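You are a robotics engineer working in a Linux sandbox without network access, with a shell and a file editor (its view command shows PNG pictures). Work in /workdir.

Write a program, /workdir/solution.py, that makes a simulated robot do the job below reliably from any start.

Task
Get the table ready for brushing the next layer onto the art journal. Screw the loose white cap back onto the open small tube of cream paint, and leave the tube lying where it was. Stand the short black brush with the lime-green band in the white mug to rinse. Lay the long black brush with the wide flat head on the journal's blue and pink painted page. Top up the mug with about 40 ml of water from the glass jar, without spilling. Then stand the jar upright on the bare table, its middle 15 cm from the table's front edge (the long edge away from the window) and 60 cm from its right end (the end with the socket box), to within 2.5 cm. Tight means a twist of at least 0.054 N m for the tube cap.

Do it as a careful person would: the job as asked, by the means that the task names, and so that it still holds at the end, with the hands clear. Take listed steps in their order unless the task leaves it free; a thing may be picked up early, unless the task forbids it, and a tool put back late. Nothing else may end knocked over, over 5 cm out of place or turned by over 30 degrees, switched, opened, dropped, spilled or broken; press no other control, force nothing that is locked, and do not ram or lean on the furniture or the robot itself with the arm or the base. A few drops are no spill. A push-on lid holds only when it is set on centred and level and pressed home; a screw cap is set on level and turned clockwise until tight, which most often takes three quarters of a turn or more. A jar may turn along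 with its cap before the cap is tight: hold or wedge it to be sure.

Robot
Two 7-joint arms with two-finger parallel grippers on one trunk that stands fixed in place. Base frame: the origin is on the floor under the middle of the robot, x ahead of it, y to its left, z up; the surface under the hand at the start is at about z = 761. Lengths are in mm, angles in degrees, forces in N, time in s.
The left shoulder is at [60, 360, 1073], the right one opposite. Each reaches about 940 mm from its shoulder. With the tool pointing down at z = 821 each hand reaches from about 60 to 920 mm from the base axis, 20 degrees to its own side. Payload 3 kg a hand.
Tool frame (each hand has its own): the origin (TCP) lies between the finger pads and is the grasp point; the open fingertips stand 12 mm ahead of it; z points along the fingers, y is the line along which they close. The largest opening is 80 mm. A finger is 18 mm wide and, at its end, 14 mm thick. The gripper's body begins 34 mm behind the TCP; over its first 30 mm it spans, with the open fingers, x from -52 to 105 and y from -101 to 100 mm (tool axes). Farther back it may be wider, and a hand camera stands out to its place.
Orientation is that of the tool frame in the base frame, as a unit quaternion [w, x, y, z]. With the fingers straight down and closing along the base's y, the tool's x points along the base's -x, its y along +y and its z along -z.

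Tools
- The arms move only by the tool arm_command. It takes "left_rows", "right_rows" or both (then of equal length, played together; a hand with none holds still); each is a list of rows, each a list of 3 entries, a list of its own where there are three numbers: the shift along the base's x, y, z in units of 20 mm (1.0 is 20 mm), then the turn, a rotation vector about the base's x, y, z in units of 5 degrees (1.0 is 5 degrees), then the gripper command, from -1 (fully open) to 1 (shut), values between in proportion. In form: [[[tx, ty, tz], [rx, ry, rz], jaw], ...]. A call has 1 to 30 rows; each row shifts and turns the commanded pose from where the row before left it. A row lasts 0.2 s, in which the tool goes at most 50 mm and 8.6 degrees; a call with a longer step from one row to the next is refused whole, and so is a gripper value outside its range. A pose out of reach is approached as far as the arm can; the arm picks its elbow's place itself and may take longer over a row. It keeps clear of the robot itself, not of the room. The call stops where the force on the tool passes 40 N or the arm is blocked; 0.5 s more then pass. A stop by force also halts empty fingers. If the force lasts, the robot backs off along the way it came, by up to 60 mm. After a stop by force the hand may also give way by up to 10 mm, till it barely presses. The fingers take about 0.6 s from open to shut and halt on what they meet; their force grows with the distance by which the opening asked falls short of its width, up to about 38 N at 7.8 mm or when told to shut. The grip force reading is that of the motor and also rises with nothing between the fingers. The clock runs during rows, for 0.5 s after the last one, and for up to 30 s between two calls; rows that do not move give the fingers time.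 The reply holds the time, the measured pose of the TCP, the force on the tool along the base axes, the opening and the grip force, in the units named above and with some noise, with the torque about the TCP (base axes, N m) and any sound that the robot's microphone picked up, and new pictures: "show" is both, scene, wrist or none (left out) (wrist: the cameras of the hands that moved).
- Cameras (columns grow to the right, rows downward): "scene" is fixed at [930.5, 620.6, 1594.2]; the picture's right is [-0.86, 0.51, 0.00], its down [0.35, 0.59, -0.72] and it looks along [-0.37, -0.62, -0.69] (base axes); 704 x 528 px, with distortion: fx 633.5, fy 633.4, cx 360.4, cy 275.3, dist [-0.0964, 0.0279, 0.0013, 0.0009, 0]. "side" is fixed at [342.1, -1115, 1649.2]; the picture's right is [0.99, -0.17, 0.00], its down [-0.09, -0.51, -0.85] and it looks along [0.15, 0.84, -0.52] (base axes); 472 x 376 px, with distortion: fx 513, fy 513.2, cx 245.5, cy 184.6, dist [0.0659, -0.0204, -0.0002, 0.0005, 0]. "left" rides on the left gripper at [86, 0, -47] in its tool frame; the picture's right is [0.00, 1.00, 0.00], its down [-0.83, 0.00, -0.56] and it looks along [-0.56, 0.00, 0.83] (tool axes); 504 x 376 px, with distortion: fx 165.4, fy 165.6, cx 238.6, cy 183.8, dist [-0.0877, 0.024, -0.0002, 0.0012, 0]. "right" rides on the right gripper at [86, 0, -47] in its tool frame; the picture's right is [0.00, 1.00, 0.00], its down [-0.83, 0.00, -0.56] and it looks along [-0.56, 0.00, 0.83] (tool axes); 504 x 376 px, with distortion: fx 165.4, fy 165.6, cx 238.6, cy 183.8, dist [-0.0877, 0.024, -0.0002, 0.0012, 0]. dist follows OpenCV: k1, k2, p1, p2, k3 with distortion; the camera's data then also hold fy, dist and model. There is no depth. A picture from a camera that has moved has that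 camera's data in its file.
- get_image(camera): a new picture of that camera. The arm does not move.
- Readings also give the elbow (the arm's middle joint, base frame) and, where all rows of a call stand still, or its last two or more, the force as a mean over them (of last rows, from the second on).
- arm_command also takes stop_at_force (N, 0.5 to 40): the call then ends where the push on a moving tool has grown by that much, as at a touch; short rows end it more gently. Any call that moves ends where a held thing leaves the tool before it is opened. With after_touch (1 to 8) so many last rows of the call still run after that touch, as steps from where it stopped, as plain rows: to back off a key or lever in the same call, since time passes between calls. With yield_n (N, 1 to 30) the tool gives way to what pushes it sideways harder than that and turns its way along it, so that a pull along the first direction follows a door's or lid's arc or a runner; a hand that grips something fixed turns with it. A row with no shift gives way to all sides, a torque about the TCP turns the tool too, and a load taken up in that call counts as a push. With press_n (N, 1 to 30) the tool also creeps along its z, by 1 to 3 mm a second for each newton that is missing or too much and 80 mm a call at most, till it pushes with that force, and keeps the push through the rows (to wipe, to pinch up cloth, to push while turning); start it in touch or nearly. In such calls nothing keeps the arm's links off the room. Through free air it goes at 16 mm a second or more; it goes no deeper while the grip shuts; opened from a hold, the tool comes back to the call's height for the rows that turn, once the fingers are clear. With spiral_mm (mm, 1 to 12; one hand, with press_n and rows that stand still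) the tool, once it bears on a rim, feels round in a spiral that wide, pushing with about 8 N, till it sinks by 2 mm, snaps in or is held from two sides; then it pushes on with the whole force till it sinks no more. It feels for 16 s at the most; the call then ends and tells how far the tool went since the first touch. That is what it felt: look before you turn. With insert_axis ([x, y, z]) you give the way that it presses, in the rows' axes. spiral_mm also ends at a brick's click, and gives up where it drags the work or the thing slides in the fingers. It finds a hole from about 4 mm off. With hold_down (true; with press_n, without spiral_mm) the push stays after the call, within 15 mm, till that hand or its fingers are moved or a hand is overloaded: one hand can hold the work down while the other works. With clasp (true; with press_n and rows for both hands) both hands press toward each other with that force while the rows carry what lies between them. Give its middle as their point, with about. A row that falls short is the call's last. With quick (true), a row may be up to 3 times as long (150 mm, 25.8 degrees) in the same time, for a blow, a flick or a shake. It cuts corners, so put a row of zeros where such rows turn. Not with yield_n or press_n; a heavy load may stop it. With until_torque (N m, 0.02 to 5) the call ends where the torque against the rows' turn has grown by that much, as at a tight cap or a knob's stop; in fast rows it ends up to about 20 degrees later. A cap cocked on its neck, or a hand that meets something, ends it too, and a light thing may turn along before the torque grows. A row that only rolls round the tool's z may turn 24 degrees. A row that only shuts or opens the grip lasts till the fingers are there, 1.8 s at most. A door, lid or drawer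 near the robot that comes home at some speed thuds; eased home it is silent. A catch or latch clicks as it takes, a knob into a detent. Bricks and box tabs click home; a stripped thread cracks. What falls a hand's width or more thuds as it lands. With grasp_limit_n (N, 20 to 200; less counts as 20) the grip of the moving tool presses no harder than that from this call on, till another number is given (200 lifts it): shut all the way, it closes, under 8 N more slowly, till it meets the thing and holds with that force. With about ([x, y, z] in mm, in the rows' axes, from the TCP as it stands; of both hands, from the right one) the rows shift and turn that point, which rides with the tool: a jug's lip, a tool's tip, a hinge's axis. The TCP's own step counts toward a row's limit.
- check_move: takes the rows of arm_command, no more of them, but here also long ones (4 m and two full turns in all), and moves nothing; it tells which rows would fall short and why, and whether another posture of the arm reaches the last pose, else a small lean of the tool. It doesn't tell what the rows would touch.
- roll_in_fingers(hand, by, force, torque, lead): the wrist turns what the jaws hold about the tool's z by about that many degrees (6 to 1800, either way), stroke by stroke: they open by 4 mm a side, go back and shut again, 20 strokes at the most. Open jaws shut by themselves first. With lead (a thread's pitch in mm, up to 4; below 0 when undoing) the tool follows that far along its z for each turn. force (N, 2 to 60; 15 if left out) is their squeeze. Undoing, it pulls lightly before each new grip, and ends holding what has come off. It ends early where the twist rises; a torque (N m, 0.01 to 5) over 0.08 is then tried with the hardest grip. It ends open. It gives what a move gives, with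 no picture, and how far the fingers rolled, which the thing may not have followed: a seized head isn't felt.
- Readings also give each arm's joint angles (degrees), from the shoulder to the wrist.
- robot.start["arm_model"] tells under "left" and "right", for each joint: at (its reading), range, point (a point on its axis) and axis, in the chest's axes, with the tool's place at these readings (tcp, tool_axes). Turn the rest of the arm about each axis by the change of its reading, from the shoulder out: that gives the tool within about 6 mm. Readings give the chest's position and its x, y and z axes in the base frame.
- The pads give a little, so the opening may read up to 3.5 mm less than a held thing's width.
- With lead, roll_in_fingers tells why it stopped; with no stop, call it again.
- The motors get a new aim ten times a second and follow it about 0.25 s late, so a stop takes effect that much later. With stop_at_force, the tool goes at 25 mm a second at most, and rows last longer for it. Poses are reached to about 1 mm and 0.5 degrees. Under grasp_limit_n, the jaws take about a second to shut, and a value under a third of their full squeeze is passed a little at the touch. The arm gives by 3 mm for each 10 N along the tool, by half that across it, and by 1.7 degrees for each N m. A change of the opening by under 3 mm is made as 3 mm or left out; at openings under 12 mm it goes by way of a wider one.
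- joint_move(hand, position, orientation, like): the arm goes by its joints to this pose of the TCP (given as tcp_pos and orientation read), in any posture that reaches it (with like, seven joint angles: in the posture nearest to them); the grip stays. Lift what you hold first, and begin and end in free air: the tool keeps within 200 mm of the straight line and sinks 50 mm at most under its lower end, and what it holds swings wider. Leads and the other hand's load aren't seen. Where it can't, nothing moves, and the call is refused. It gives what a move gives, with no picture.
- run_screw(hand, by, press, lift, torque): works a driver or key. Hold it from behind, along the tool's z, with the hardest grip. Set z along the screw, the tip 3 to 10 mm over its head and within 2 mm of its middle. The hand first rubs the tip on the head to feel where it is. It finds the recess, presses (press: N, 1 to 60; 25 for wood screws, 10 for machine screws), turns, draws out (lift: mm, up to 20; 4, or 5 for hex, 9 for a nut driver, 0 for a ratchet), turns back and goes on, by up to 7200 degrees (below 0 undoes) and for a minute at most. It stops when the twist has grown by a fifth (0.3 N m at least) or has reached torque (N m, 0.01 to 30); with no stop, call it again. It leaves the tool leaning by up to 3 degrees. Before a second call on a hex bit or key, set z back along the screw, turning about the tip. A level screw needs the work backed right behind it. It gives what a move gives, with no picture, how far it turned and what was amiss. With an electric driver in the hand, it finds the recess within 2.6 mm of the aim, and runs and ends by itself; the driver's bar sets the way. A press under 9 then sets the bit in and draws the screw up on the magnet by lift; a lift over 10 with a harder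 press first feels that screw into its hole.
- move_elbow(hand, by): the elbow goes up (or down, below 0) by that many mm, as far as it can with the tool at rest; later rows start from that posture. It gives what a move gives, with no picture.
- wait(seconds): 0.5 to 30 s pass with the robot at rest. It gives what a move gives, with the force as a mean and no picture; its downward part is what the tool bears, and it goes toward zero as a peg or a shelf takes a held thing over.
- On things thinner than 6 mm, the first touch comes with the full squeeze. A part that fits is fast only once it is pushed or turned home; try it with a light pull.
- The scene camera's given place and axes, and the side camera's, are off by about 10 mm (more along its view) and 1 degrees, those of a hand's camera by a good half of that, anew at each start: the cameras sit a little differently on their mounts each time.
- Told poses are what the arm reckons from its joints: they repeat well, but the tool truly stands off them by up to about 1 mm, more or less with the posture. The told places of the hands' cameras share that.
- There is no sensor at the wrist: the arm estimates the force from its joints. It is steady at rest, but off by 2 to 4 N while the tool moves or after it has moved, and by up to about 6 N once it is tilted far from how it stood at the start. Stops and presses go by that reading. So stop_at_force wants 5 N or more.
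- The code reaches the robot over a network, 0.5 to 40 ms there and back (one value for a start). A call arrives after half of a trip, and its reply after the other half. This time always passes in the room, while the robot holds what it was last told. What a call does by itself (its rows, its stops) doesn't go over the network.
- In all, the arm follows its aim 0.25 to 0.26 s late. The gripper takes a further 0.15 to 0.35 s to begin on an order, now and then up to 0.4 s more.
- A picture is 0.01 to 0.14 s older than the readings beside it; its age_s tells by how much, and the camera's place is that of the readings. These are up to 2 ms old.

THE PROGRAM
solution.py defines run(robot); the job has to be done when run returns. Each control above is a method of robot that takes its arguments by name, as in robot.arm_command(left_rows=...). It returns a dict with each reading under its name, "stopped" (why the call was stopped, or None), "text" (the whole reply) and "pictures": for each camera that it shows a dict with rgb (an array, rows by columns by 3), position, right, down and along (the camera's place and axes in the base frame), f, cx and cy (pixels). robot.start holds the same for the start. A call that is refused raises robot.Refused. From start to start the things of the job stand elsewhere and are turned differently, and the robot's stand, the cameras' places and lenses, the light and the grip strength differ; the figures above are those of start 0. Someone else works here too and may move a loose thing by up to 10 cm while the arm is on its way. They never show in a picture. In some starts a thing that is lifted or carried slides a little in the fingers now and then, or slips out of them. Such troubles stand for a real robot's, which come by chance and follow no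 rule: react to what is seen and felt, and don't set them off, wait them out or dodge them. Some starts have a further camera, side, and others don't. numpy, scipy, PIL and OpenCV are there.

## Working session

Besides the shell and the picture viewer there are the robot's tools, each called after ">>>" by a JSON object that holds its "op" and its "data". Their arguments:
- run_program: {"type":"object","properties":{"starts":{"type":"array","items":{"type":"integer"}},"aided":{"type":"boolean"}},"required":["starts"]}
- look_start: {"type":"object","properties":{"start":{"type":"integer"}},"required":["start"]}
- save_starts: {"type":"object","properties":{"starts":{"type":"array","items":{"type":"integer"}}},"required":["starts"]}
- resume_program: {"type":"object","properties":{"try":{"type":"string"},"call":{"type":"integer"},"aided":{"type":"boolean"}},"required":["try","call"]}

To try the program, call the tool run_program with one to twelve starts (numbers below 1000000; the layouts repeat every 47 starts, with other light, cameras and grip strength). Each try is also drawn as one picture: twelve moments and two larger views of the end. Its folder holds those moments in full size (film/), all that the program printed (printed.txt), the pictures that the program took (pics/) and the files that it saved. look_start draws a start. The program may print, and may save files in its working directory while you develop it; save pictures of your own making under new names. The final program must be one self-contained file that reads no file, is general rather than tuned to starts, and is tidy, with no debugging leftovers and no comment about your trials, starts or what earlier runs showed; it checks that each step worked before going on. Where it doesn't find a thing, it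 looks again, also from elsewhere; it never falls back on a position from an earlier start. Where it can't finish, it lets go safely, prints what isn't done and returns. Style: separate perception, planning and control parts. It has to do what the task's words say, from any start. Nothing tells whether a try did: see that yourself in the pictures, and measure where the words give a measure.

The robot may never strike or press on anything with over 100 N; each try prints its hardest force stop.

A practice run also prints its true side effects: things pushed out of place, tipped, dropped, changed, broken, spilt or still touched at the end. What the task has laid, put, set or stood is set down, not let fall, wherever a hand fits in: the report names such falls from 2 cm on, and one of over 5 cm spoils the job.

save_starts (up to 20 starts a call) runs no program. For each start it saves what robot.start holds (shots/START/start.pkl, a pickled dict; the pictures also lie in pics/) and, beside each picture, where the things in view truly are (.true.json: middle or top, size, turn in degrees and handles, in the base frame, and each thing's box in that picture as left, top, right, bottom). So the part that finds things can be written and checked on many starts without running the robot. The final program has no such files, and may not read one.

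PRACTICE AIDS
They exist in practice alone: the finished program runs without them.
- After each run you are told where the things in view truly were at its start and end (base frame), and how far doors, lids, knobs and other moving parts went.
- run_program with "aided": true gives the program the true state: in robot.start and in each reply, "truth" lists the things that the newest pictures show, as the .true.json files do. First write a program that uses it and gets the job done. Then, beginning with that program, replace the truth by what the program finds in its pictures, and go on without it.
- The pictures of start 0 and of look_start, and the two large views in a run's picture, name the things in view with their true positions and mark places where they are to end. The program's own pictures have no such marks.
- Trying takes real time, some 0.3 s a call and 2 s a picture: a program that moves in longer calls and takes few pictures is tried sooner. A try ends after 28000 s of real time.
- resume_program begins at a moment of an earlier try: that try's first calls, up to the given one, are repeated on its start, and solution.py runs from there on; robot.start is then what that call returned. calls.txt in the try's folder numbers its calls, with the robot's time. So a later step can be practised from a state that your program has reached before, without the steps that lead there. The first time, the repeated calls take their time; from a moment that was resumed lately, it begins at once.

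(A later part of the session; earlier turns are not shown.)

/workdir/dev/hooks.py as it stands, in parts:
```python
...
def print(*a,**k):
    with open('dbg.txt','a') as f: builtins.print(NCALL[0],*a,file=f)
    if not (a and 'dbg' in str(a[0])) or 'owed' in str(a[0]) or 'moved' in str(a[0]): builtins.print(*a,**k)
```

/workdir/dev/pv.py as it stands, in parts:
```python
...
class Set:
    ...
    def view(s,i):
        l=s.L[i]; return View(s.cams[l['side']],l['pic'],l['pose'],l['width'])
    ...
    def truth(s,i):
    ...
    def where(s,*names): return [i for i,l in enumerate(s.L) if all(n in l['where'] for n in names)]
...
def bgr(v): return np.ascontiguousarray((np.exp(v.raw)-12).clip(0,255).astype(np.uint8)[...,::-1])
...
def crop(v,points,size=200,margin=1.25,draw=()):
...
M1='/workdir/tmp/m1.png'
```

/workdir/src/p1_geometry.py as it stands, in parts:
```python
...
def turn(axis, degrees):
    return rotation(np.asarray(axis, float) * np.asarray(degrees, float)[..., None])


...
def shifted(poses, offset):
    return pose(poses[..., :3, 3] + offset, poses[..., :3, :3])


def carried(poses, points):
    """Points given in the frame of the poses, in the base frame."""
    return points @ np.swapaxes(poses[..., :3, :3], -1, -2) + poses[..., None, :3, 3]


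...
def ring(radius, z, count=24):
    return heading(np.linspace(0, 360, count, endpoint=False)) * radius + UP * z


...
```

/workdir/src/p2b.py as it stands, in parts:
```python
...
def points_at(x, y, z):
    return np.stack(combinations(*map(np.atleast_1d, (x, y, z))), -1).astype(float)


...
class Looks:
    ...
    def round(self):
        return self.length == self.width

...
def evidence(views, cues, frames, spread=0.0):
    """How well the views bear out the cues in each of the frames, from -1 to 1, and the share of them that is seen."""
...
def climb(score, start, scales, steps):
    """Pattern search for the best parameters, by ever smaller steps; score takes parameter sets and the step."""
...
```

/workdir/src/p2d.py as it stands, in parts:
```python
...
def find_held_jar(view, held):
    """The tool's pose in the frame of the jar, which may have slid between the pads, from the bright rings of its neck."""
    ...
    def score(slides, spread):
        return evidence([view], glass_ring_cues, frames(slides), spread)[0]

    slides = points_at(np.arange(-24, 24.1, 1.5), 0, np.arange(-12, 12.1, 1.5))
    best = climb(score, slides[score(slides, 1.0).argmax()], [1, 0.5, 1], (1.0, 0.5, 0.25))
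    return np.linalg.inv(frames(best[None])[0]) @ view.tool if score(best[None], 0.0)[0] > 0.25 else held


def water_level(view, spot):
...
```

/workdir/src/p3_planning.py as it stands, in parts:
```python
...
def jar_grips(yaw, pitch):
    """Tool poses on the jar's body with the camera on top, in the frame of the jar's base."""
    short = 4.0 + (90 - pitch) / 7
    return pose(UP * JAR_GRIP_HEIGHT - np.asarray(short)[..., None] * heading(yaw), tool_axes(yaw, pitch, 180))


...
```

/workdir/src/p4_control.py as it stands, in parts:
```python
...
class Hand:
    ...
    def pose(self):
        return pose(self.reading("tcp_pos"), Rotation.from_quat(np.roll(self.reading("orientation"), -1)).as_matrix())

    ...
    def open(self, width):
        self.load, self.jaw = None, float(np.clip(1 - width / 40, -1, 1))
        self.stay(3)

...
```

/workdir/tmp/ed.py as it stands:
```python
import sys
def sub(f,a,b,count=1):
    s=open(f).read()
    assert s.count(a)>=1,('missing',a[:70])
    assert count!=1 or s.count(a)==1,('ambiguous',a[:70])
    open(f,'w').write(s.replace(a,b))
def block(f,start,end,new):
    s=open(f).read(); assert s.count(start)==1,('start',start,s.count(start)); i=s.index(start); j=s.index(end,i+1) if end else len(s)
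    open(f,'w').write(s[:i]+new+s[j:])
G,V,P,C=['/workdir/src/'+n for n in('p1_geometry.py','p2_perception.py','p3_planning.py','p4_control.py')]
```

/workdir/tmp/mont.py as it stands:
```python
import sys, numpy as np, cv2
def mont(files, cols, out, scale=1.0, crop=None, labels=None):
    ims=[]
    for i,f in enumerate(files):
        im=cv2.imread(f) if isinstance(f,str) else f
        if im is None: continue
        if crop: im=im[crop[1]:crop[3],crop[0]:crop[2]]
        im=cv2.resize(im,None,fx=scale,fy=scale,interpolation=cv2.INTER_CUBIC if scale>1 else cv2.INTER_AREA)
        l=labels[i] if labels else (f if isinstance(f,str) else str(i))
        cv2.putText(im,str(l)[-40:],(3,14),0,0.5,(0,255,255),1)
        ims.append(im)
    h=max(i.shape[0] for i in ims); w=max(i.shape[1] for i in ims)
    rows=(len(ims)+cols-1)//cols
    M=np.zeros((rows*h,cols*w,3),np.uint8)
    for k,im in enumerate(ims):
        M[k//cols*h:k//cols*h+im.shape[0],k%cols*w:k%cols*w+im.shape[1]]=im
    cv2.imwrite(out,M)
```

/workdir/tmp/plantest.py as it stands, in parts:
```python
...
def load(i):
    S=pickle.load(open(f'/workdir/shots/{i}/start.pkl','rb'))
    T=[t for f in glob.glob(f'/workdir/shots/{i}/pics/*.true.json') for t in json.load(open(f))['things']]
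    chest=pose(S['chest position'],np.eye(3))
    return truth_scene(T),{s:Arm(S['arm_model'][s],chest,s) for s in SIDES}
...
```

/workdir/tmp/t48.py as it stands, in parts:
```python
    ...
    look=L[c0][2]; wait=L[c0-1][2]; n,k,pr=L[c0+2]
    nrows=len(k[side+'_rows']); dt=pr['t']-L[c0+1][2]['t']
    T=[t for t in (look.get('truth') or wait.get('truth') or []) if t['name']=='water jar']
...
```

```bash
cd /workdir && sed -i "s/dt=pr\['t'\]-L\[c0+1\]\[2\]\['t'\]/dt=pr['t']-wait['t']/" tmp/t48.py && python tmp/t48.py
```

```text
30_0   left  v 187 out 44 rows 13 dt 3.40 plan 57.8 true 57 d -0.8 axis.z 0.85 w 72.2 F 37.5 tq [ 0.05  0.22 -0.08] [ 1.5 -0.3 -0.1]
30_1   right v 214 out 39 rows 13 dt 3.10 plan 54.9 true 55 d 0.1 axis.z 0.86 w 72.6 F 34.3 tq [-0.13  0.19 -0.12] [ 2.6 -1.1 -0.2]
30_2   left  v 221 out 46 rows 13 dt 3.10 plan 54.1 true 54 d -0.1 axis.z 0.86 w 71.3 F 26.7 tq [ 0.07 -0.18 -0.12] [ 0.3 -0.3 -0.4]
30_3   right v 227 out 44 rows 13 dt 3.20 plan 53.3 true 53 d -0.3 axis.z 0.86 w 72.2 F 28.5 tq [ 0.   -0.34 -0.34] [1.9 1.3 0.5]
30_4   right v 246 out 46 rows 13 dt 3.40 plan 50.8 true 51 d 0.2 axis.z 0.85 w 72.4 F 20.5 tq [-0.05 -0.25  0.  ] [-0.1  0.9 -0.2]
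30_6   left  v 207 out 41 rows 13 dt 3.10 plan 55.6 true 55 d -0.6 axis.z 0.85 w 72.2 F 26.3 tq [ 0.01 -0.22 -0.21] [ 2.  -0.7 -0.9]
30_8   right v 226 out 44 rows 13 dt 3.20 plan 53.5 true 53 d -0.5 axis.z 0.85 w 72.2 F 38.8 tq [ 0.21  0.22 -0.13] [ 2.5 -0.9 -1. ]
31_10  right v 207 out 39 rows 13 dt 3.20 plan 55.6 true 55 d -0.6 axis.z 0.86 w 72.8 F 22.6 tq [0.05 0.13 0.02] [ 1.8 -0.   0.5]
31_12  right v 238 out 44 rows 13 dt 3.30 plan 52.0 true 52 d 0.0 axis.z 0.82 w 72.5 F 40.5 tq [ 0.23 -0.01 -0.02] [ 0.9  0.2 -0.8]
31_13  right v 192 out 34 rows 13 dt 3.40 plan 57.3 true 56 d -1.3 axis.z 0.83 w 72.8 F 40.8 tq [ 0.   -0.03 -0.11] [ 2.5 -2.7 -1.1]
31_14  right v 214 out 45 rows 13 dt 3.20 plan 54.9 true 55 d 0.1 axis.z 0.87 w 72.2 F 25.2 tq [0.79 0.29 0.15] [ 1.7 -0.5  0.7]
31_15  right v 226 out 56 rows 13 dt 3.20 plan 53.5 true 55 d 1.5 axis.z 0.83 w 71.0 F 39.2 tq [ 0.02 -0.15 -0.12] [-0.1  1.4  1.1]
31_16  right v 190 out 46 rows 13 dt 3.30 plan 57.4 true 58 d 0.6 axis.z 0.87 w 70.9 F 32.5 tq [-0.17  0.15 -0.47] [ 1.4 -0.2 -0.7]
31_17  right v 195 out 36 rows 13 dt 3.40 plan 56.9 true 56 d -0.9 axis.z 0.87 w 72.2 F 33.5 tq [ 0.26 -0.26  0.01] [ 2.8 -0.8  0.5]
31_5   left  v 244 out 41 rows 13 dt 3.20 plan 51.0 true 51 d -0.0 axis.z 0.82 w 71.0 F 35.0 tq [ 0.16  0.46 -0.33] [1.  0.8 0.5]
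31_9   right v 193 out 49 rows 13 dt 3.30 plan 57.1 true 57 d -0.1 axis.z 0.86 w 72.3 F 42.5 tq [ 0.31 -0.12  0.06] [1.3 0.4 0.5]
32_11  right v 209 out 37 rows 13 dt 3.30 plan 55.4 true 55 d -0.4 axis.z 0.87 w 71.8 F 19.6 tq [-0.03 -0.18 -0.25] [-0.8  0.7 -0.3]
32_18  right v 238 out 42 rows 13 dt 3.20 plan 52.0 true 52 d 0.0 axis.z 0.83 w 72.5 F 30.1 tq [ 0.06 -0.05 -0.07] [ 2.1 -0.9  1.1]
32_19  right v 234 out 42 rows 13 dt 3.10 plan 52.4 true 53 d 0.6 axis.z 0.88 w 71.3 F 22.9 tq [ 0.28 -0.01 -0.18] [ 1.7 -0.5  1.5]
32_20  left  v 248 out 51 rows 13 dt 3.40 plan 50.5 true 50 d -0.5 axis.z 0.86 w 71.2 F 35.4 tq [ 0.16 -0.1  -0.1 ] [ 2.  -1.4 -0.7]
32_21  left  v 217 out 36 rows 13 dt 3.30 plan 54.5 true 55 d 0.5 axis.z 0.82 w 71.3 F 27.8 tq [ 0.29  0.03 -0.02] [ 1.8 -1.3  0. ]
32_22  right v 198 out 48 rows 13 dt 3.50 plan 56.5 true 56 d -0.5 axis.z 0.86 w 72.0 F 26.0 tq [0.26 0.55 0.02] [ 2.2 -0.5 -0.1]
32_23  right v 209 out 59 rows 13 dt 3.40 plan 55.4 true 58 d 2.6 axis.z 0.86 w 72.5 F 35.5 tq [0.52 0.14 0.11] [0.1 2.3 3.6]
32_24  right v 219 out 41 rows 13 dt 3.40 plan 54.3 true 54 d -0.3 axis.z 0.82 w 72.4 F 34.8 tq [0.06 0.33 0.08] [ 1.6  0.1 -0.2]
32_25  right v 200 out 42 rows 13 dt 3.30 plan 56.4 true 56 d -0.4 axis.z 0.85 w 71.1 F 35.1 tq [0.17 0.08 0.2 ] [1.6 2.1 2.1]
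32_26  right v 214 out 42 rows 13 dt 3.20 plan 54.9 true 55 d 0.1 axis.z 0.84 w 71.7 F 34.5 tq [ 0.19 -0.24 -0.19] [ 1.4 -0.4  1.2]
32_27  right v 195 out 44 rows 13 dt 3.40 plan 56.9 true 57 d 0.1 axis.z 0.82 w 72.5 F 35.0 tq [ 0.29 -0.03  0.18] [2.2 0.3 0.3]
32_7   right v 176 out 46 rows 13 dt 3.30 plan 58.9 true 59 d 0.1 axis.z 0.88 w 72.7 F 29.5 tq [ 0.33 -0.15  0.12] [ 2.  -1.4 -1.5]
```

```bash
cd /workdir && grep -n "def glass_ring_cues" -A12 src/p2b.py; grep -n "def jar_cues" -A10 src/p2b.py; grep -n "JAR_" src/p1_geometry.py src/p2a.py | head; grep -n "^def evidence" -A32 src/p2b.py; cat > tmp/t49.py <<'E'
import sys; sys.path.insert(0,'/workdir/dev')
from pv import *
ims=[]
for r in ('32_23','32_24','31_15'):
    S=Set(r); idx=S.where('tip_jar')
    ims.append(np.vstack([bgr(S.view(i)) for i in (S.where('pour','check_mug')[0],idx[-1])]))
cv2.imwrite(M1,np.hstack(ims))
E
python tmp/t49.py
```

```text
89:def glass_ring_cues(eye, gap):
90-    """The bright rings of the jar's rim and thread."""
91-    cues = []
92-    for radius, z, thickness in JAR_RINGS:
93-        centres = ring(radius, z, 32)
94-        outward = unit(np.cross(np.cross(UP, centres), centres - eye))
95-        more, less = (np.concatenate([centres + outward * offset, centres - outward * offset], -2)
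96-                      for offset in (max(thickness - gap, 0), thickness + gap))
97-        cues.append(Cue(more, less, GLASS, 1.5 if z == JAR_RINGS[0][1] else 0.5))
98-    return cues
99-
100-
101-def jar_cues(eye, gap):
101:def jar_cues(eye, gap):
102-    radii = np.full(6, JAR_RADIUS)
103-    base = turn(UP, yaw_of(eye[..., 0, :]))[..., None, :, :] @ heading(np.linspace(-60, 60, 12))[..., None]
104-    from_aside = np.clip(np.mean(np.hypot(eye[..., 0], eye[..., 1]) / eye[..., 2]) / 0.3, 0.1, 1)
105-    return [flanks(eye, points_at(0, 0, np.linspace(12, 48, 6)), radii, radii, DARK * 2, gap, from_aside),
106-            border(base[..., 0] * JAR_RADIUS + UP * 5, base[..., 0], DARK * 2, gap, 0.6 * from_aside)] + glass_ring_cues(eye, gap)
107-
108-
109-def page_cues(eye, gap):
110-    along, top = np.linspace(-95, 95, 20), PAGE_HEIGHT
111-    sides, ends = points_at(along, [-PAGE_WIDTH / 2, PAGE_WIDTH / 2], top), points_at([-PAGE_LENGTH / 2, PAGE_LENGTH / 2], np.linspace(-70, 70, 15), top)
src/p1_geometry.py:23:JAR_FROM_FRONT, JAR_FROM_RIGHT = 150.0, 600.0
src/p1_geometry.py:30:JAR_RADIUS, JAR_NECK, JAR_HEIGHT = 35.5, 31.5, 128.0
src/p1_geometry.py:31:JAR_RINGS = ((29.3, 126.6, 1.5), (31.6, 118.8, 1.2), (31.1, 113.7, 1.4))
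src/p1_geometry.py:33:JAR_BORE = ((4.0, 33.0), (94.0, 33.0), (111.0, 28.0), (128.0, 28.0))
src/p1_geometry.py:40:JAR_LIP = np.array([JAR_BORE[-1][1], 0.0, JAR_HEIGHT])
153:def evidence(views, cues, frames, spread=0.0):
154-    """How well the views bear out the cues in each of the frames, from -1 to 1, and the share of them that is seen."""
155-    total = weight = seen = 0.0
156-    for view in views:
157-        eye = carried(np.linalg.inv(frames), view.centre[None])
158-        pixel = float(np.linalg.norm(eye, axis=-1).mean()) / view.matrix[0, 0]
159-        parts = cues(eye, max(spread, 1.1 * pixel))
160-        pairs = [np.stack(np.broadcast_arrays(carried(frames, cue.more), carried(frames, cue.less))) for cue in parts]
161-        more, less = view.colours(np.concatenate(pairs, -2))
162-        counts = [pair.shape[-2] for pair in pairs]
163-        support = np.tanh(((more - less) * np.repeat([cue.tone for cue in parts], counts, 0)).sum(-1))
164-        shares = np.isfinite(support) * np.repeat([cue.weight / count for cue, count in zip(parts, counts)], counts)
165-        total = total + (np.nan_to_num(support) * shares).sum(-1) / pixel ** 2
166-        weight = weight + shares.sum(-1) / pixel ** 2
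167-        seen = np.maximum(seen, shares.sum(-1) / sum(cue.weight for cue in parts))
168-    return total / np.maximum(weight, 1e-9) * np.minimum(1, seen / 0.4), seen
169-
170-
171-def climb(score, start, scales, steps):
172-    """Pattern search for the best parameters, by ever smaller steps; score takes parameter sets and the step."""
173-    best = np.array(start, float)
174-    moves = np.stack(combinations(*[[0.0, -scale, scale] if scale else [0.0] for scale in scales]), -1)
175-    for step in steps:
176-        for _ in range(4):
177-            choice = int(np.argmax(score(best + moves * step, step)))
178-            best = best + moves[choice] * step
179-            if not choice:
180-                break
181-    return best
182-
183-
184-def top_view(views, grid, z, tone):
185-    """The tone that most views show on a level plane, each view taken against its own surroundings."""
```

View /workdir/tmp/m1.png

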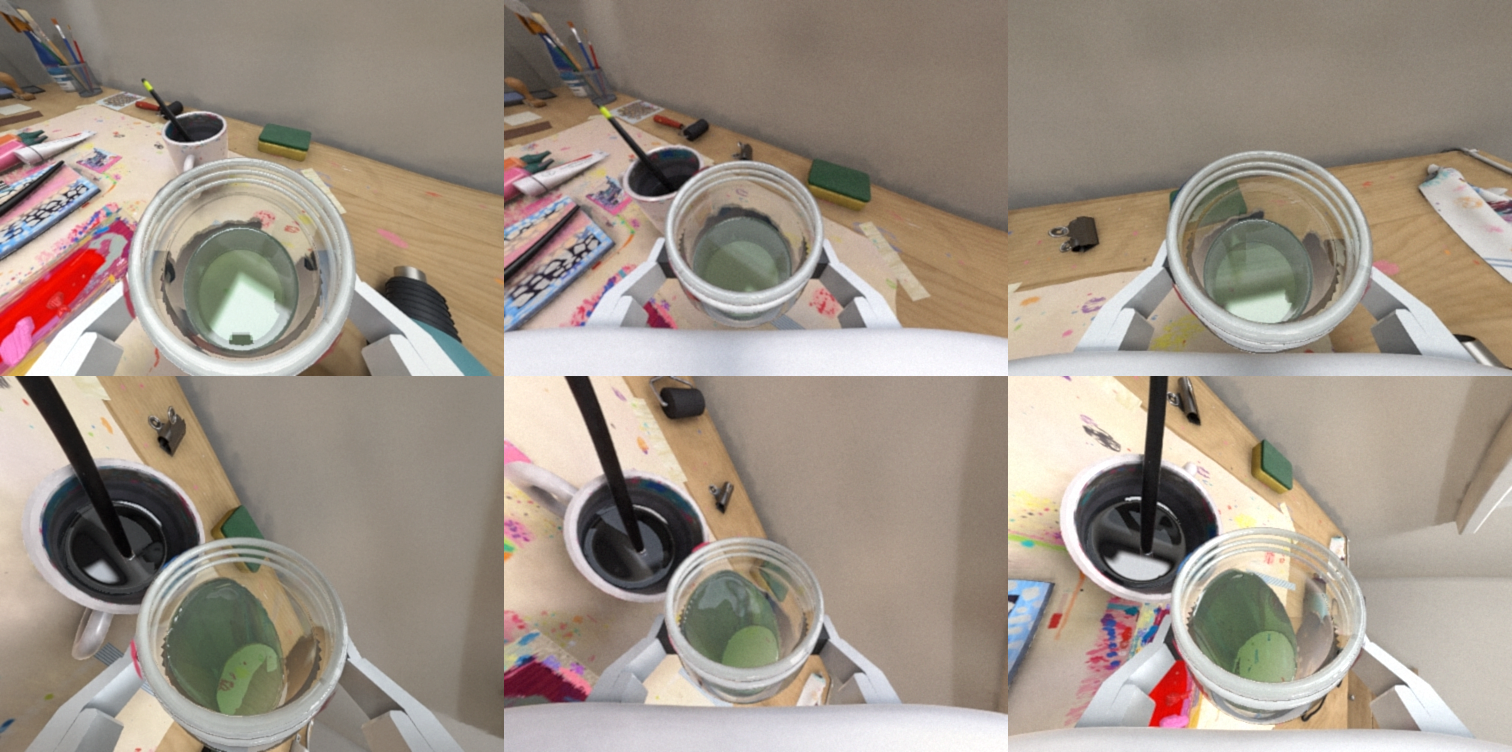

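```bash
cd /workdir && cat > tmp/t50.py <<'E'
import sys; sys.path.insert(0,'/workdir/dev')
from pv import *
import re
warnings.simplefilter('ignore')
f='/workdir/tmp/held_set.pkl'
if not os.path.exists(f):
  D=[]
  for d in sorted(glob.glob('/workdir/runs/03[012]_start*')):
    r=os.path.basename(d); r=str(int(r[:3]))+'_'+r.split('start')[1]
    txt=open(d+'/dbg.txt').read()
    m=re.search(r'(\d+) +dbg pour (\w+) (\S+) (.*)',txt)
    if not m: continue
    c0=int(m.group(1)); S=Set(r)
    ow=[(int(a),float(b),float(v)) for a,b,v in re.findall(r'(\d+) +dbg owed (\S+) (\S+)',txt)]
    before=[o for o in ow if o[0]<c0][-1]; after=[o for o in ow if o[0]>c0][0]
    i=[j for j,l in enumerate(S.L) if l['call']==c0][0]
    i0=[j for j in S.where('pour','check_mug') if j<i and 'tip_jar' not in S.L[j]['where']][-1]
    # nominal hold: upright jar under the hand at the first look
    P0=S.L[i0]['pose']; fz=P0[:3,2]; pitch=np.degrees(np.arccos(-fz[2])); pitch=min([76.,83,90],key=lambda p:abs(p-pitch))
    held=jar_grips(np.array(0.0),pitch)
    T=lambda j:[t for t in S.L[j]['truth'] or [] if t['name']=='water jar'] or [S.truth(j)['water jar']]
    D.append(dict(run=r,views=[S.view(j) for j in (i0,i-1,i)],truth=[T(j)[0] for j in (i0,i-1,i)],held=held,pitch=pitch,v=before[2],out=before[2]-after[2]))
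  pickle.dump(D,open(f,'wb'))
D=pickle.load(open(f,'rb'))
def tilt_of(frame): return np.degrees(np.arccos(frame[2,2]))
def fit(view,held,cues=glass_ring_cues):
    inv=np.linalg.inv(held); neck=carried(inv,np.array([[0,0,120.]]))[0]
    def frames(p):
        R=turn([0,1,0],p[:,3])
        return view.tool@pose(p[:,:3]+neck-R@neck,R)@inv
    def score(p,spread): return evidence([view],cues,frames(p),spread)[0]
    sl=points_at(np.arange(-24,24.1,1.5),0,np.arange(-12,12.1,1.5)); sl=np.c_[sl,np.zeros(len(sl))]
    b0=climb(score,sl[score(sl,1.0).argmax()],[1,.5,1,0],(1.,.5,.25))
    b=climb(score,b0,[1,.5,1,2],(1.,.5,.25,.12))
    return b,frames(b[None])[0],frames(b0[None])[0],score(b[None],0.)[0],score(b0[None],0.)[0]
if __name__ in('__main__','pv'):
  R=[]
  for d in D:
    b,F,F0,s,s0=fit(d['views'][2],d['held']); b1=fit(d['views'][0],d['held'])[0]
    R.append((tilt_of(F)-tilt_of(F0),d['truth'][2]['tilt']-tilt_of(F0),d['out']))
    print(d['run'],d['pitch'],b1,b,round(s0,2),round(s,2),'est d %.1f true d %.1f out %.0f'%R[-1])
  R=np.array(R); print(np.corrcoef(R.T)); print(np.std(R[:,0]-R[:,1]),np.mean(R[:,0]-R[:,1]))
E
python tmp/t50.py
```

```text
30_0 83 [-0.62  1.   -0.38  0.5 ] [-0.25  1.12 -0.62  0.26] 0.68 0.68 est d -0.1 true d -0.5 out 44
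30_1 90 [ 0.01  1.25 -0.13 -0.76] [ 0.13  1.69 -0.75 -1.26] 0.53 0.56 est d 0.6 true d -0.1 out 39
30_2 76.0 [-0.25  0.   -0.5   0.5 ] [ 0.12  0.62 -1.    0.52] 0.54 0.54 est d -0.3 true d -0.1 out 46
30_3 83 [ 0.25  1.44  0.25 -1.76] [ 0.63  1.5  -0.25 -2.  ] 0.62 0.64 est d 1.0 true d -0.4 out 44
30_4 90 [ 0.63  0.62 -0.75  0.5 ] [ 0.49  0.62 -2.37  1.52] 0.71 0.74 est d -0.7 true d 0.1 out 46
30_6 76.0 [ 0.25  0.88 -1.75 -0.5 ] [ 0.87  1.25 -1.63 -0.74] 0.49 0.51 est d 0.4 true d -0.8 out 41
30_8 76.0 [ 1.13  0.94 -2.25 -0.02] [ 0.87  1.62 -2.5  -0.98] 0.62 0.63 est d 0.5 true d -0.5 out 44
31_10 76.0 [ 0.5   1.19  0.   -1.  ] [-0.01  1.25 -0.37 -2.24] 0.47 0.5 est d 1.1 true d -0.6 out 39
31_12 76.0 [ 0.5   0.   -0.25  0.  ] [ 1.12  0.75 -0.87 -0.74] 0.64 0.65 est d 0.4 true d -0.1 out 44
31_13 76.0 [ 0.75  1.25 -1.38 -1.24] [-1.25  1.44 -3.75  3.74] 0.53 0.58 est d -1.8 true d -1.1 out 34
31_14 90 [ 1.12  0.62 -1.25 -1.5 ] [-0.12  1.12 -1.63 -1.5 ] 0.6 0.62 est d 0.8 true d 0.1 out 45
31_15 76.0 [ 0.87 -0.31 -1.25 -1.24] [ 0.37  0.62  1.   -2.98] 0.45 0.49 est d 1.6 true d 1.3 out 56
31_16 76.0 [ 1.13  0.06 -1.25 -1.24] [ 1.26  0.62 -6.62  4.22] 0.35 0.39 est d -2.0 true d 0.2 out 46
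31_17 83 [-0.25  2.12 -0.5  -1.74] [-0.62  2.   -0.63 -1.76] 0.53 0.57 est d 0.9 true d -0.8 out 36
31_5 90 [ 0.13  0.69 -0.63 -0.76] [ 0.62  1.12 -0.5  -1.74] 0.73 0.75 est d 0.9 true d -0.1 out 41
31_9 83 [-0.62  0.43  0.37 -0.76] [-0.25  1.5  -0.5  -0.5 ] 0.61 0.61 est d 0.3 true d -0.0 out 49
32_11 76.0 [ 0.25  1.31 -0.25 -0.5 ] [ 0.25  0.69 -0.63  0.5 ] 0.65 0.66 est d -0.2 true d -0.4 out 37
32_18 76.0 [-0.38  1.31 -0.38 -1.98] [-1.13  1.62 -0.5  -2.5 ] 0.58 0.61 est d 1.3 true d 0.1 out 42
32_19 90 [ 0.12  1.31 -1.   -1.24] [-0.5   1.12 -1.88 -1.76] 0.62 0.64 est d 0.9 true d 0.2 out 42
32_20 90 [ 0.25  0.56 -2.13 -0.5 ] [ 0.87  1.12 -2.38 -1.22] 0.7 0.71 est d 0.6 true d -0.2 out 51
32_21 76.0 [-0.25  1.   -1.37  0.  ] [-1.    1.06 -1.75  2.02] 0.51 0.54 est d -1.0 true d 0.1 out 36
32_22 76.0 [ 0.37  1.38 -0.37 -1.74] [ 0.13  1.56 -0.63 -2.5 ] 0.46 0.48 est d 1.3 true d -0.5 out 48
32_23 76.0 [ 0.49  0.94  0.13 -0.48] [-1.14  1.06  2.63 -4.96] 0.54 0.62 est d 2.6 true d 2.4 out 59
32_24 76.0 [ 0.25  1.31 -0.75  0.5 ] [ 0.25  1.31 -0.75 -0.5 ] 0.56 0.56 est d 0.3 true d -0.3 out 41
32_25 83 [-1.25  1.62  1.38 -0.76] [-3.75  1.12  7.5  -4.  ] 0.4 0.44 est d 2.1 true d -0.5 out 42
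32_26 90 [-0.63  0.44 -0.74 -0.5 ] [-0.75  1.38 -1.25 -0.76] 0.55 0.56 est d 0.4 true d 0.3 out 42
32_27 76.0 [-0.13  1.69 -0.13 -0.98] [-0.38  2.19 -0.75 -0.74] 0.47 0.48 est d 0.4 true d -0.1 out 44
32_7 90 [ 0.87 -0.18 -1.87  0.26] [ 1.63  0.69 -2.25 -0.5 ] 0.58 0.58 est d 0.3 true d 0.1 out 46
[[1.   0.37 0.44]
 [0.37 1.   0.75]
 [0.44 0.75 1.  ]]
0.964231874623732 0.5084886737186002
```

```bash
cd /workdir && cat > tmp/t51.py <<'E'
src=open('/workdir/tmp/t50.py').read().split("if __name__")[0]; exec(src)
ims=[]
for d in D:
    v=d['views'][2]; b,F,F0,s,s0=fit(v,d['held'])
    im=crop(v,carried(F0,ring(50,4,16)),210,1.1,draw=[(carried(F0,ring(33,4,12)),(0,0,255))])
    cv2.putText(im,d['run'],(2,12),0,0.45,(0,255,255),1); ims.append(im)
cv2.imwrite(M1,np.vstack([np.hstack(ims[i:i+7]) for i in range(0,28,7)]))
E
python tmp/t51.py
```

```text
(no output)
```

View /workdir/tmp/m1.png

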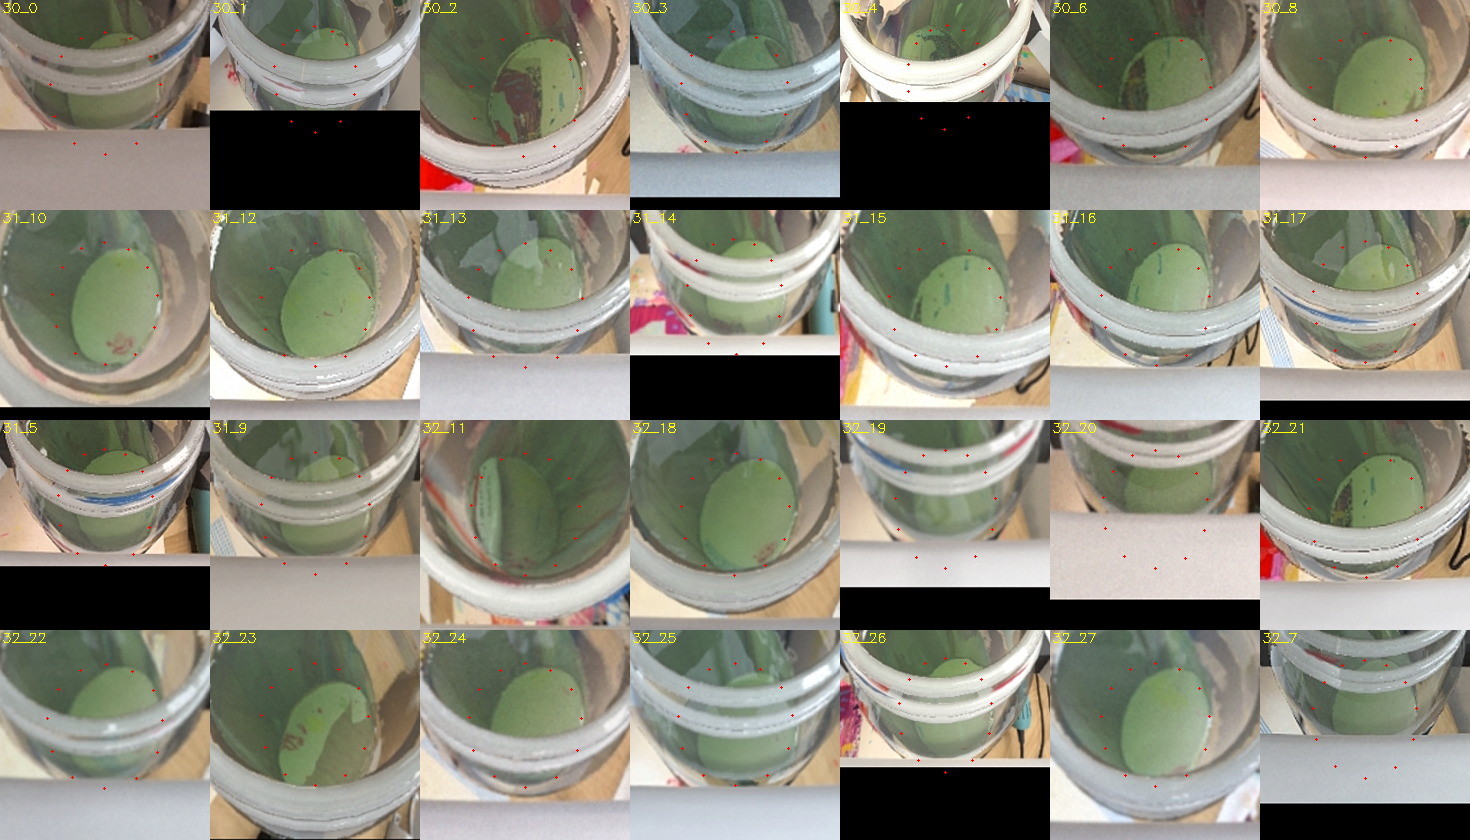

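```bash
cd /workdir && cat > tmp/t52.py <<'E'
src=open('/workdir/tmp/t50.py').read().split("if __name__")[0]; exec(src)
R=[]
for d in D:
    inv=np.linalg.inv(d['held']); out=[]
    for v in d['views']:
        def frames(p): return v.tool@shifted(inv,p)
        def score(p,spread): return evidence([v],glass_ring_cues,frames(p),spread)[0]
        sl=points_at(np.arange(-24,24.1,1.5),0,np.arange(-12,12.1,1.5))
        b=climb(score,sl[score(sl,1.0).argmax()],[1,.5,1],(1.,.5,.25,.12)); out.append(b)
    F0=frames(b[None])[0]; td=d['truth'][2]['tilt']-tilt_of(F0)
    tc=[carried(np.linalg.inv(v.tool),np.array([t['centre']],float))[0] for v,t in zip(d['views'],d['truth'])]
    R.append(((out[2]-out[0])[2],out[2][2],td,d['out']))
    print(f"{d['run']:6s}",d['pitch'],out[0].round(1),(out[1]-out[0]).round(1),(out[2]-out[0]).round(1),'true d %.1f out %.0f'%(td,d['out']),tc[0].round(0),(tc[2]-tc[0]).round(0))
R=np.array(R); print(np.corrcoef(R.T)); print(np.polyfit(R[:,0],R[:,3],1),np.polyfit(R[:,0],R[:,2],1)); p=np.polyfit(R[:,0],R[:,3],1); print(R[:,3].std(),(R[:,3]-np.polyval(p,R[:,0])).round(0))
E
python tmp/t52.py
```

```text
30_0   83 [-0.2  0.9 -0.8] [-0.2  0.3  0.5] [0.1 0.2 0. ] true d -0.5 out 44 [-19.  -1.   7.] [ 1.  0. -0.]
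30_1   90 [-0.2  1.1  0.1] [ 0.2  0.1 -1.1] [ 0.4  0.4 -1.6] true d -0.1 out 39 [-20.  -1.   2.] [ 0. -0.  0.]
30_2   76.0 [ 0.   0.  -0.8] [0.  0.2 0. ] [ 0.4  0.6 -0.4] true d -0.1 out 46 [-18.  -0.  10.] [-1. -0.  0.]
30_3   83 [-0.6  1.8  0.8] [ 0.9 -0.8 -1.8] [ 0.4  0.2 -0.5] true d -0.4 out 44 [-19.   0.   8.] [-1.  0. -1.]
30_4   90 [ 0.9  0.6 -0.9] [-0.1 -0.2  0.2] [ 0.   0.2 -2. ] true d 0.1 out 46 [-20.  -0.   3.] [-0.  1. -0.]
30_6   76.0 [ 0.   0.9 -1.8] [ 0.4  0.2 -0.1] [0.8 0.4 0.1] true d -0.8 out 41 [-18.   1.   9.] [-0. -0.  0.]
30_8   76.0 [ 1.1  0.9 -2.2] [-0.1  0.2 -0.9] [-0.4  0.8 -0.5] true d -0.5 out 44 [-18.  -0.   9.] [-0.  0. -1.]
31_10  76.0 [ 0.2  1.3 -0.1] [-0.1 -0.2 -0.5] [-0.8  0.2 -1. ] true d -0.6 out 39 [-18.   0.  11.] [ 0. -0.  0.]
31_12  76.0 [ 0.5  0.  -0.2] [ 1.   0.2 -1.1] [ 0.4  0.8 -0.6] true d -0.1 out 44 [-18.  -0.  10.] [ 0. -0. -1.]
31_13  76.0 [ 0.2  1.1 -1.1] [ 0.8 -0.1 -1.9] [-0.6  0.3 -1.8] true d -1.1 out 34 [-18.   1.  10.] [-1. -0.  2.]
31_14  90 [ 0.5  0.9 -1. ] [-1.5 -0.2  0.2] [-1.2  0.1 -0.2] true d 0.1 out 45 [-20.  -0.   1.] [-2. -1.  1.]
31_15  76.0 [ 0.9 -0.3 -2.4] [-1.6  1.   4. ] [-1.5  0.8  3.9] true d 1.3 out 56 [-18.   1.  10.] [-1. -1.  1.]
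31_16  76.0 [ 0.9 -0.1 -1.5] [-0.   0.5  1. ] [ 2.1 -0.  -5.9] true d 0.2 out 46 [-18.  -0.   9.] [-1.  0.  0.]
31_17  83 [-1.   1.9  0. ] [ 0.6  0.4 -1.4] [-0.3  0.  -0.4] true d -0.8 out 36 [-20.   0.   8.] [ 0. -1.  0.]
31_5   90 [-0.1  0.7 -0.5] [-0.2  0.4  0. ] [-0.4  0.6  0.6] true d -0.1 out 41 [-20.  -0.   2.] [-0. -1.  1.]
31_9   83 [-0.9  0.4  0.6] [ 0.1  0.2 -0.4] [ 0.4  1.1 -1. ] true d -0.0 out 49 [-20.   0.   8.] [-0.  0. -1.]
32_11  76.0 [ 0.   1.4 -0.1] [-0.1  0.4  0. ] [ 0.4 -0.5 -0.6] true d -0.4 out 37 [-19.   1.  11.] [ 1. -0. -0.]
32_18  76.0 [-1.   1.1 -0.5] [-0.8  0.2 -0.2] [-0.5  0.5 -1. ] true d 0.1 out 42 [-19.  -0.  10.] [-0.  0.  0.]
32_19  90 [-0.4  1.2 -0.6] [-0.6 -0.1 -0.9] [-1.4 -0.3 -0.4] true d 0.2 out 42 [-20.   0.   5.] [-1.  0. -0.]
32_20  90 [ 0.   0.6 -2. ] [ 0.1  0.1 -0.1] [ 0.6  0.4 -0.4] true d -0.2 out 51 [-20.   0.   2.] [-0. -0. -1.]
32_21  76.0 [-0.2  1.  -1.4] [-0.2 -0.6  0.1] [ 0.  -0.2 -0.6] true d 0.1 out 36 [-18.   1.   9.] [ 0. -1.  1.]
32_22  76.0 [-0.5  1.3  0.1] [ 0.  -0.1 -0.1] [ 0.   0.5 -1.4] true d -0.5 out 48 [-18.   0.  11.] [ 0. -0. -1.]
32_23  76.0 [0.2 1.  0.2] [-2.9  0.2  2.6] [-3.2  0.2  2.5] true d 2.4 out 59 [-18.  -0.  10.] [-3.  0. -1.]
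32_24  76.0 [ 0.5  1.3 -0.8] [-0.1 -0.1 -0.2] [-0.6 -0.   0.1] true d -0.3 out 41 [-18.   1.  12.] [-1.  0. -1.]
32_25  83 [-1.6  1.7  1.6] [ 0.   0.3 -0.1] [-4.4 -0.5  7.5] true d -0.5 out 42 [-20.   0.   9.] [-1.  0.  0.]
32_26  90 [-0.9  0.3 -0.6] [-0.5  0.8  0.1] [-0.2  1.1 -0.4] true d 0.3 out 42 [-21.   1.   3.] [-1.  1. -0.]
32_27  76.0 [-0.5  1.6 -0.1] [ 0.  -0.1 -0.4] [-0.1  0.7 -0.6] true d -0.1 out 44 [-18.   0.  10.] [-1. -0.  0.]
32_7   90 [ 1.5 -0.4 -3.1] [-0.2  0.2  0.5] [0.  1.1 1. ] true d 0.1 out 46 [-20.  -1.   2.] [0. 1. 1.]
[[1.   0.92 0.24 0.26]
 [0.92 1.   0.17 0.17]
 [0.24 0.17 1.   0.75]
 [0.26 0.17 0.75 1.  ]]
[ 0.68 43.87] [ 0.07 -0.06]
5.540006400570972 [ 0. -4.  2.  1.  3. -3.  1. -4.  1. -9.  1. 10.  6. -8. -3.  6. -6. -1. -1.  7. -8.  5. 14. -3. -7. -1.  1.  1.]
```

```bash
cd /workdir && python - <<'E'
import sys; sys.path.insert(0,'tmp')
from ed import *
sub('/workdir/src/p2d.py','''        return evidence([view], glass_ring_cues, frames(slides), spread)[0]

    slides = points_at(np.arange(-24, 24.1, 1.5), 0, np.arange(-12, 12.1, 1.5))
    best = climb(score, slides[score(slides, 1.0).argmax()], [1, 0.5, 1], (1.0, 0.5, 0.25))
    return np.linalg.inv(frames(best[None])[0]) @ view.tool if score(best[None], 0.0)[0] > 0.25 else held
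''','''        return evidence([view], glass_ring_cues, frames(slides), spread)[0]

    slides = points_at(np.arange(-24, 24.1, 1.5), 0, np.arange(-12, 12.1, 1.5))
    fits = np.array([climb(score, start, [1, 0.5, 1], (1.0, 0.5, 0.25)) for start in (np.zeros(3), slides[score(slides, 1.0).argmax()])])
    scores = score(fits, 0.0) - [0, 0.03]
    return np.linalg.inv(frames(fits)[scores.argmax()]) @ view.tool if scores.max() > 0.25 else held
''')
E
cat > tmp/t53.py <<'E'
src=open('/workdir/tmp/t50.py').read().split("if __name__")[0]; exec(src)
for d in D:
    h=d['held']; out=[]
    for v in d['views']:
        h=find_held_jar(v,h); out.append(np.linalg.inv(h)[:3,3])
    print(f"{d['run']:6s}",(out[1]-out[0]).round(1),(out[2]-out[0]).round(1),round(d['out']))
E
python tmp/t53.py
```

```text
30_0   [-0.3  0.3  0.5] [ 0.2  0.1 -0. ] 44
30_1   [ 0.5  0.1 -1.7] [ 0.5  0.4 -1.5] 39
30_2   [0.  0.2 0. ] [0.  0.3 0.5] 46
30_3   [ 0.  -0.4 -0.2] [ 0.3  0.2 -0.5] 44
30_4   [-0.2 -0.2  0.3] [-0.2  0.2 -0.7] 46
30_6   [ 0.2 -0.   0. ] [0.8 0.4 0. ] 41
30_8   [-0.5  0.6 -0.3] [-0.3  0.7 -0.8] 44
31_10  [ 0.5 -0.3 -1.5] [-1.   0.2  0. ] 39
31_12  [ 0.5  0.4 -0.2] [ 0.5  0.7 -0.7] 44
31_13  [-0. -0. -0.] [-0.5  0.1 -1.7] 34
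31_14  [-1.2 -0.2  0.3] [-1.   0.  -0.2] 45
31_15  [-1.2  1.   2.7] [-1.2  0.6  2.8] 56
31_16  [-0.2  0.4  1.3] [-0.5  1.3  0.7] 46
31_17  [-0.   0.4 -0.3] [-0.5 -0.  -0.2] 36
31_5   [-0.2  0.5  0. ] [-0.3  0.8  0.8] 41
31_9   [ 0.   0.3 -0.3] [ 0.3  1.1 -0.8] 49
32_11  [0.  0.4 0. ] [ 0.5 -0.9 -0.5] 37
32_18  [-0.8  0.1 -0.3] [-0.8  0.5 -0.5] 42
32_19  [-0.8 -0.3 -0.8] [-1.5 -0.4 -0.3] 42
32_20  [ 0.2 -0.  -0.2] [ 0.5  0.4 -0.3] 51
32_21  [-0.  -0.6 -0.5] [ 0.  -0.2 -0.8] 36
32_22  [ 0.2  0.  -0.8] [ 0.2  0.3 -1.8] 48
32_23  [-2.7  0.3  2.5] [-3.2  0.4  2.5] 59
32_24  [-0.  -0.1 -0.3] [-0.5 -0.1 -0. ] 41
32_25  [-0.   0.4  0. ] [-0.5  0.6 -0.2] 42
32_26  [-0.2  0.9  0. ] [ 0.   1.3 -0.5] 42
32_27  [ 0.  -0.1 -0.2] [-0.3  0.6 -0.5] 44
32_7   [ 0.2 -0.1 -0.8] [ 0.8  0.8 -0.8] 46
```

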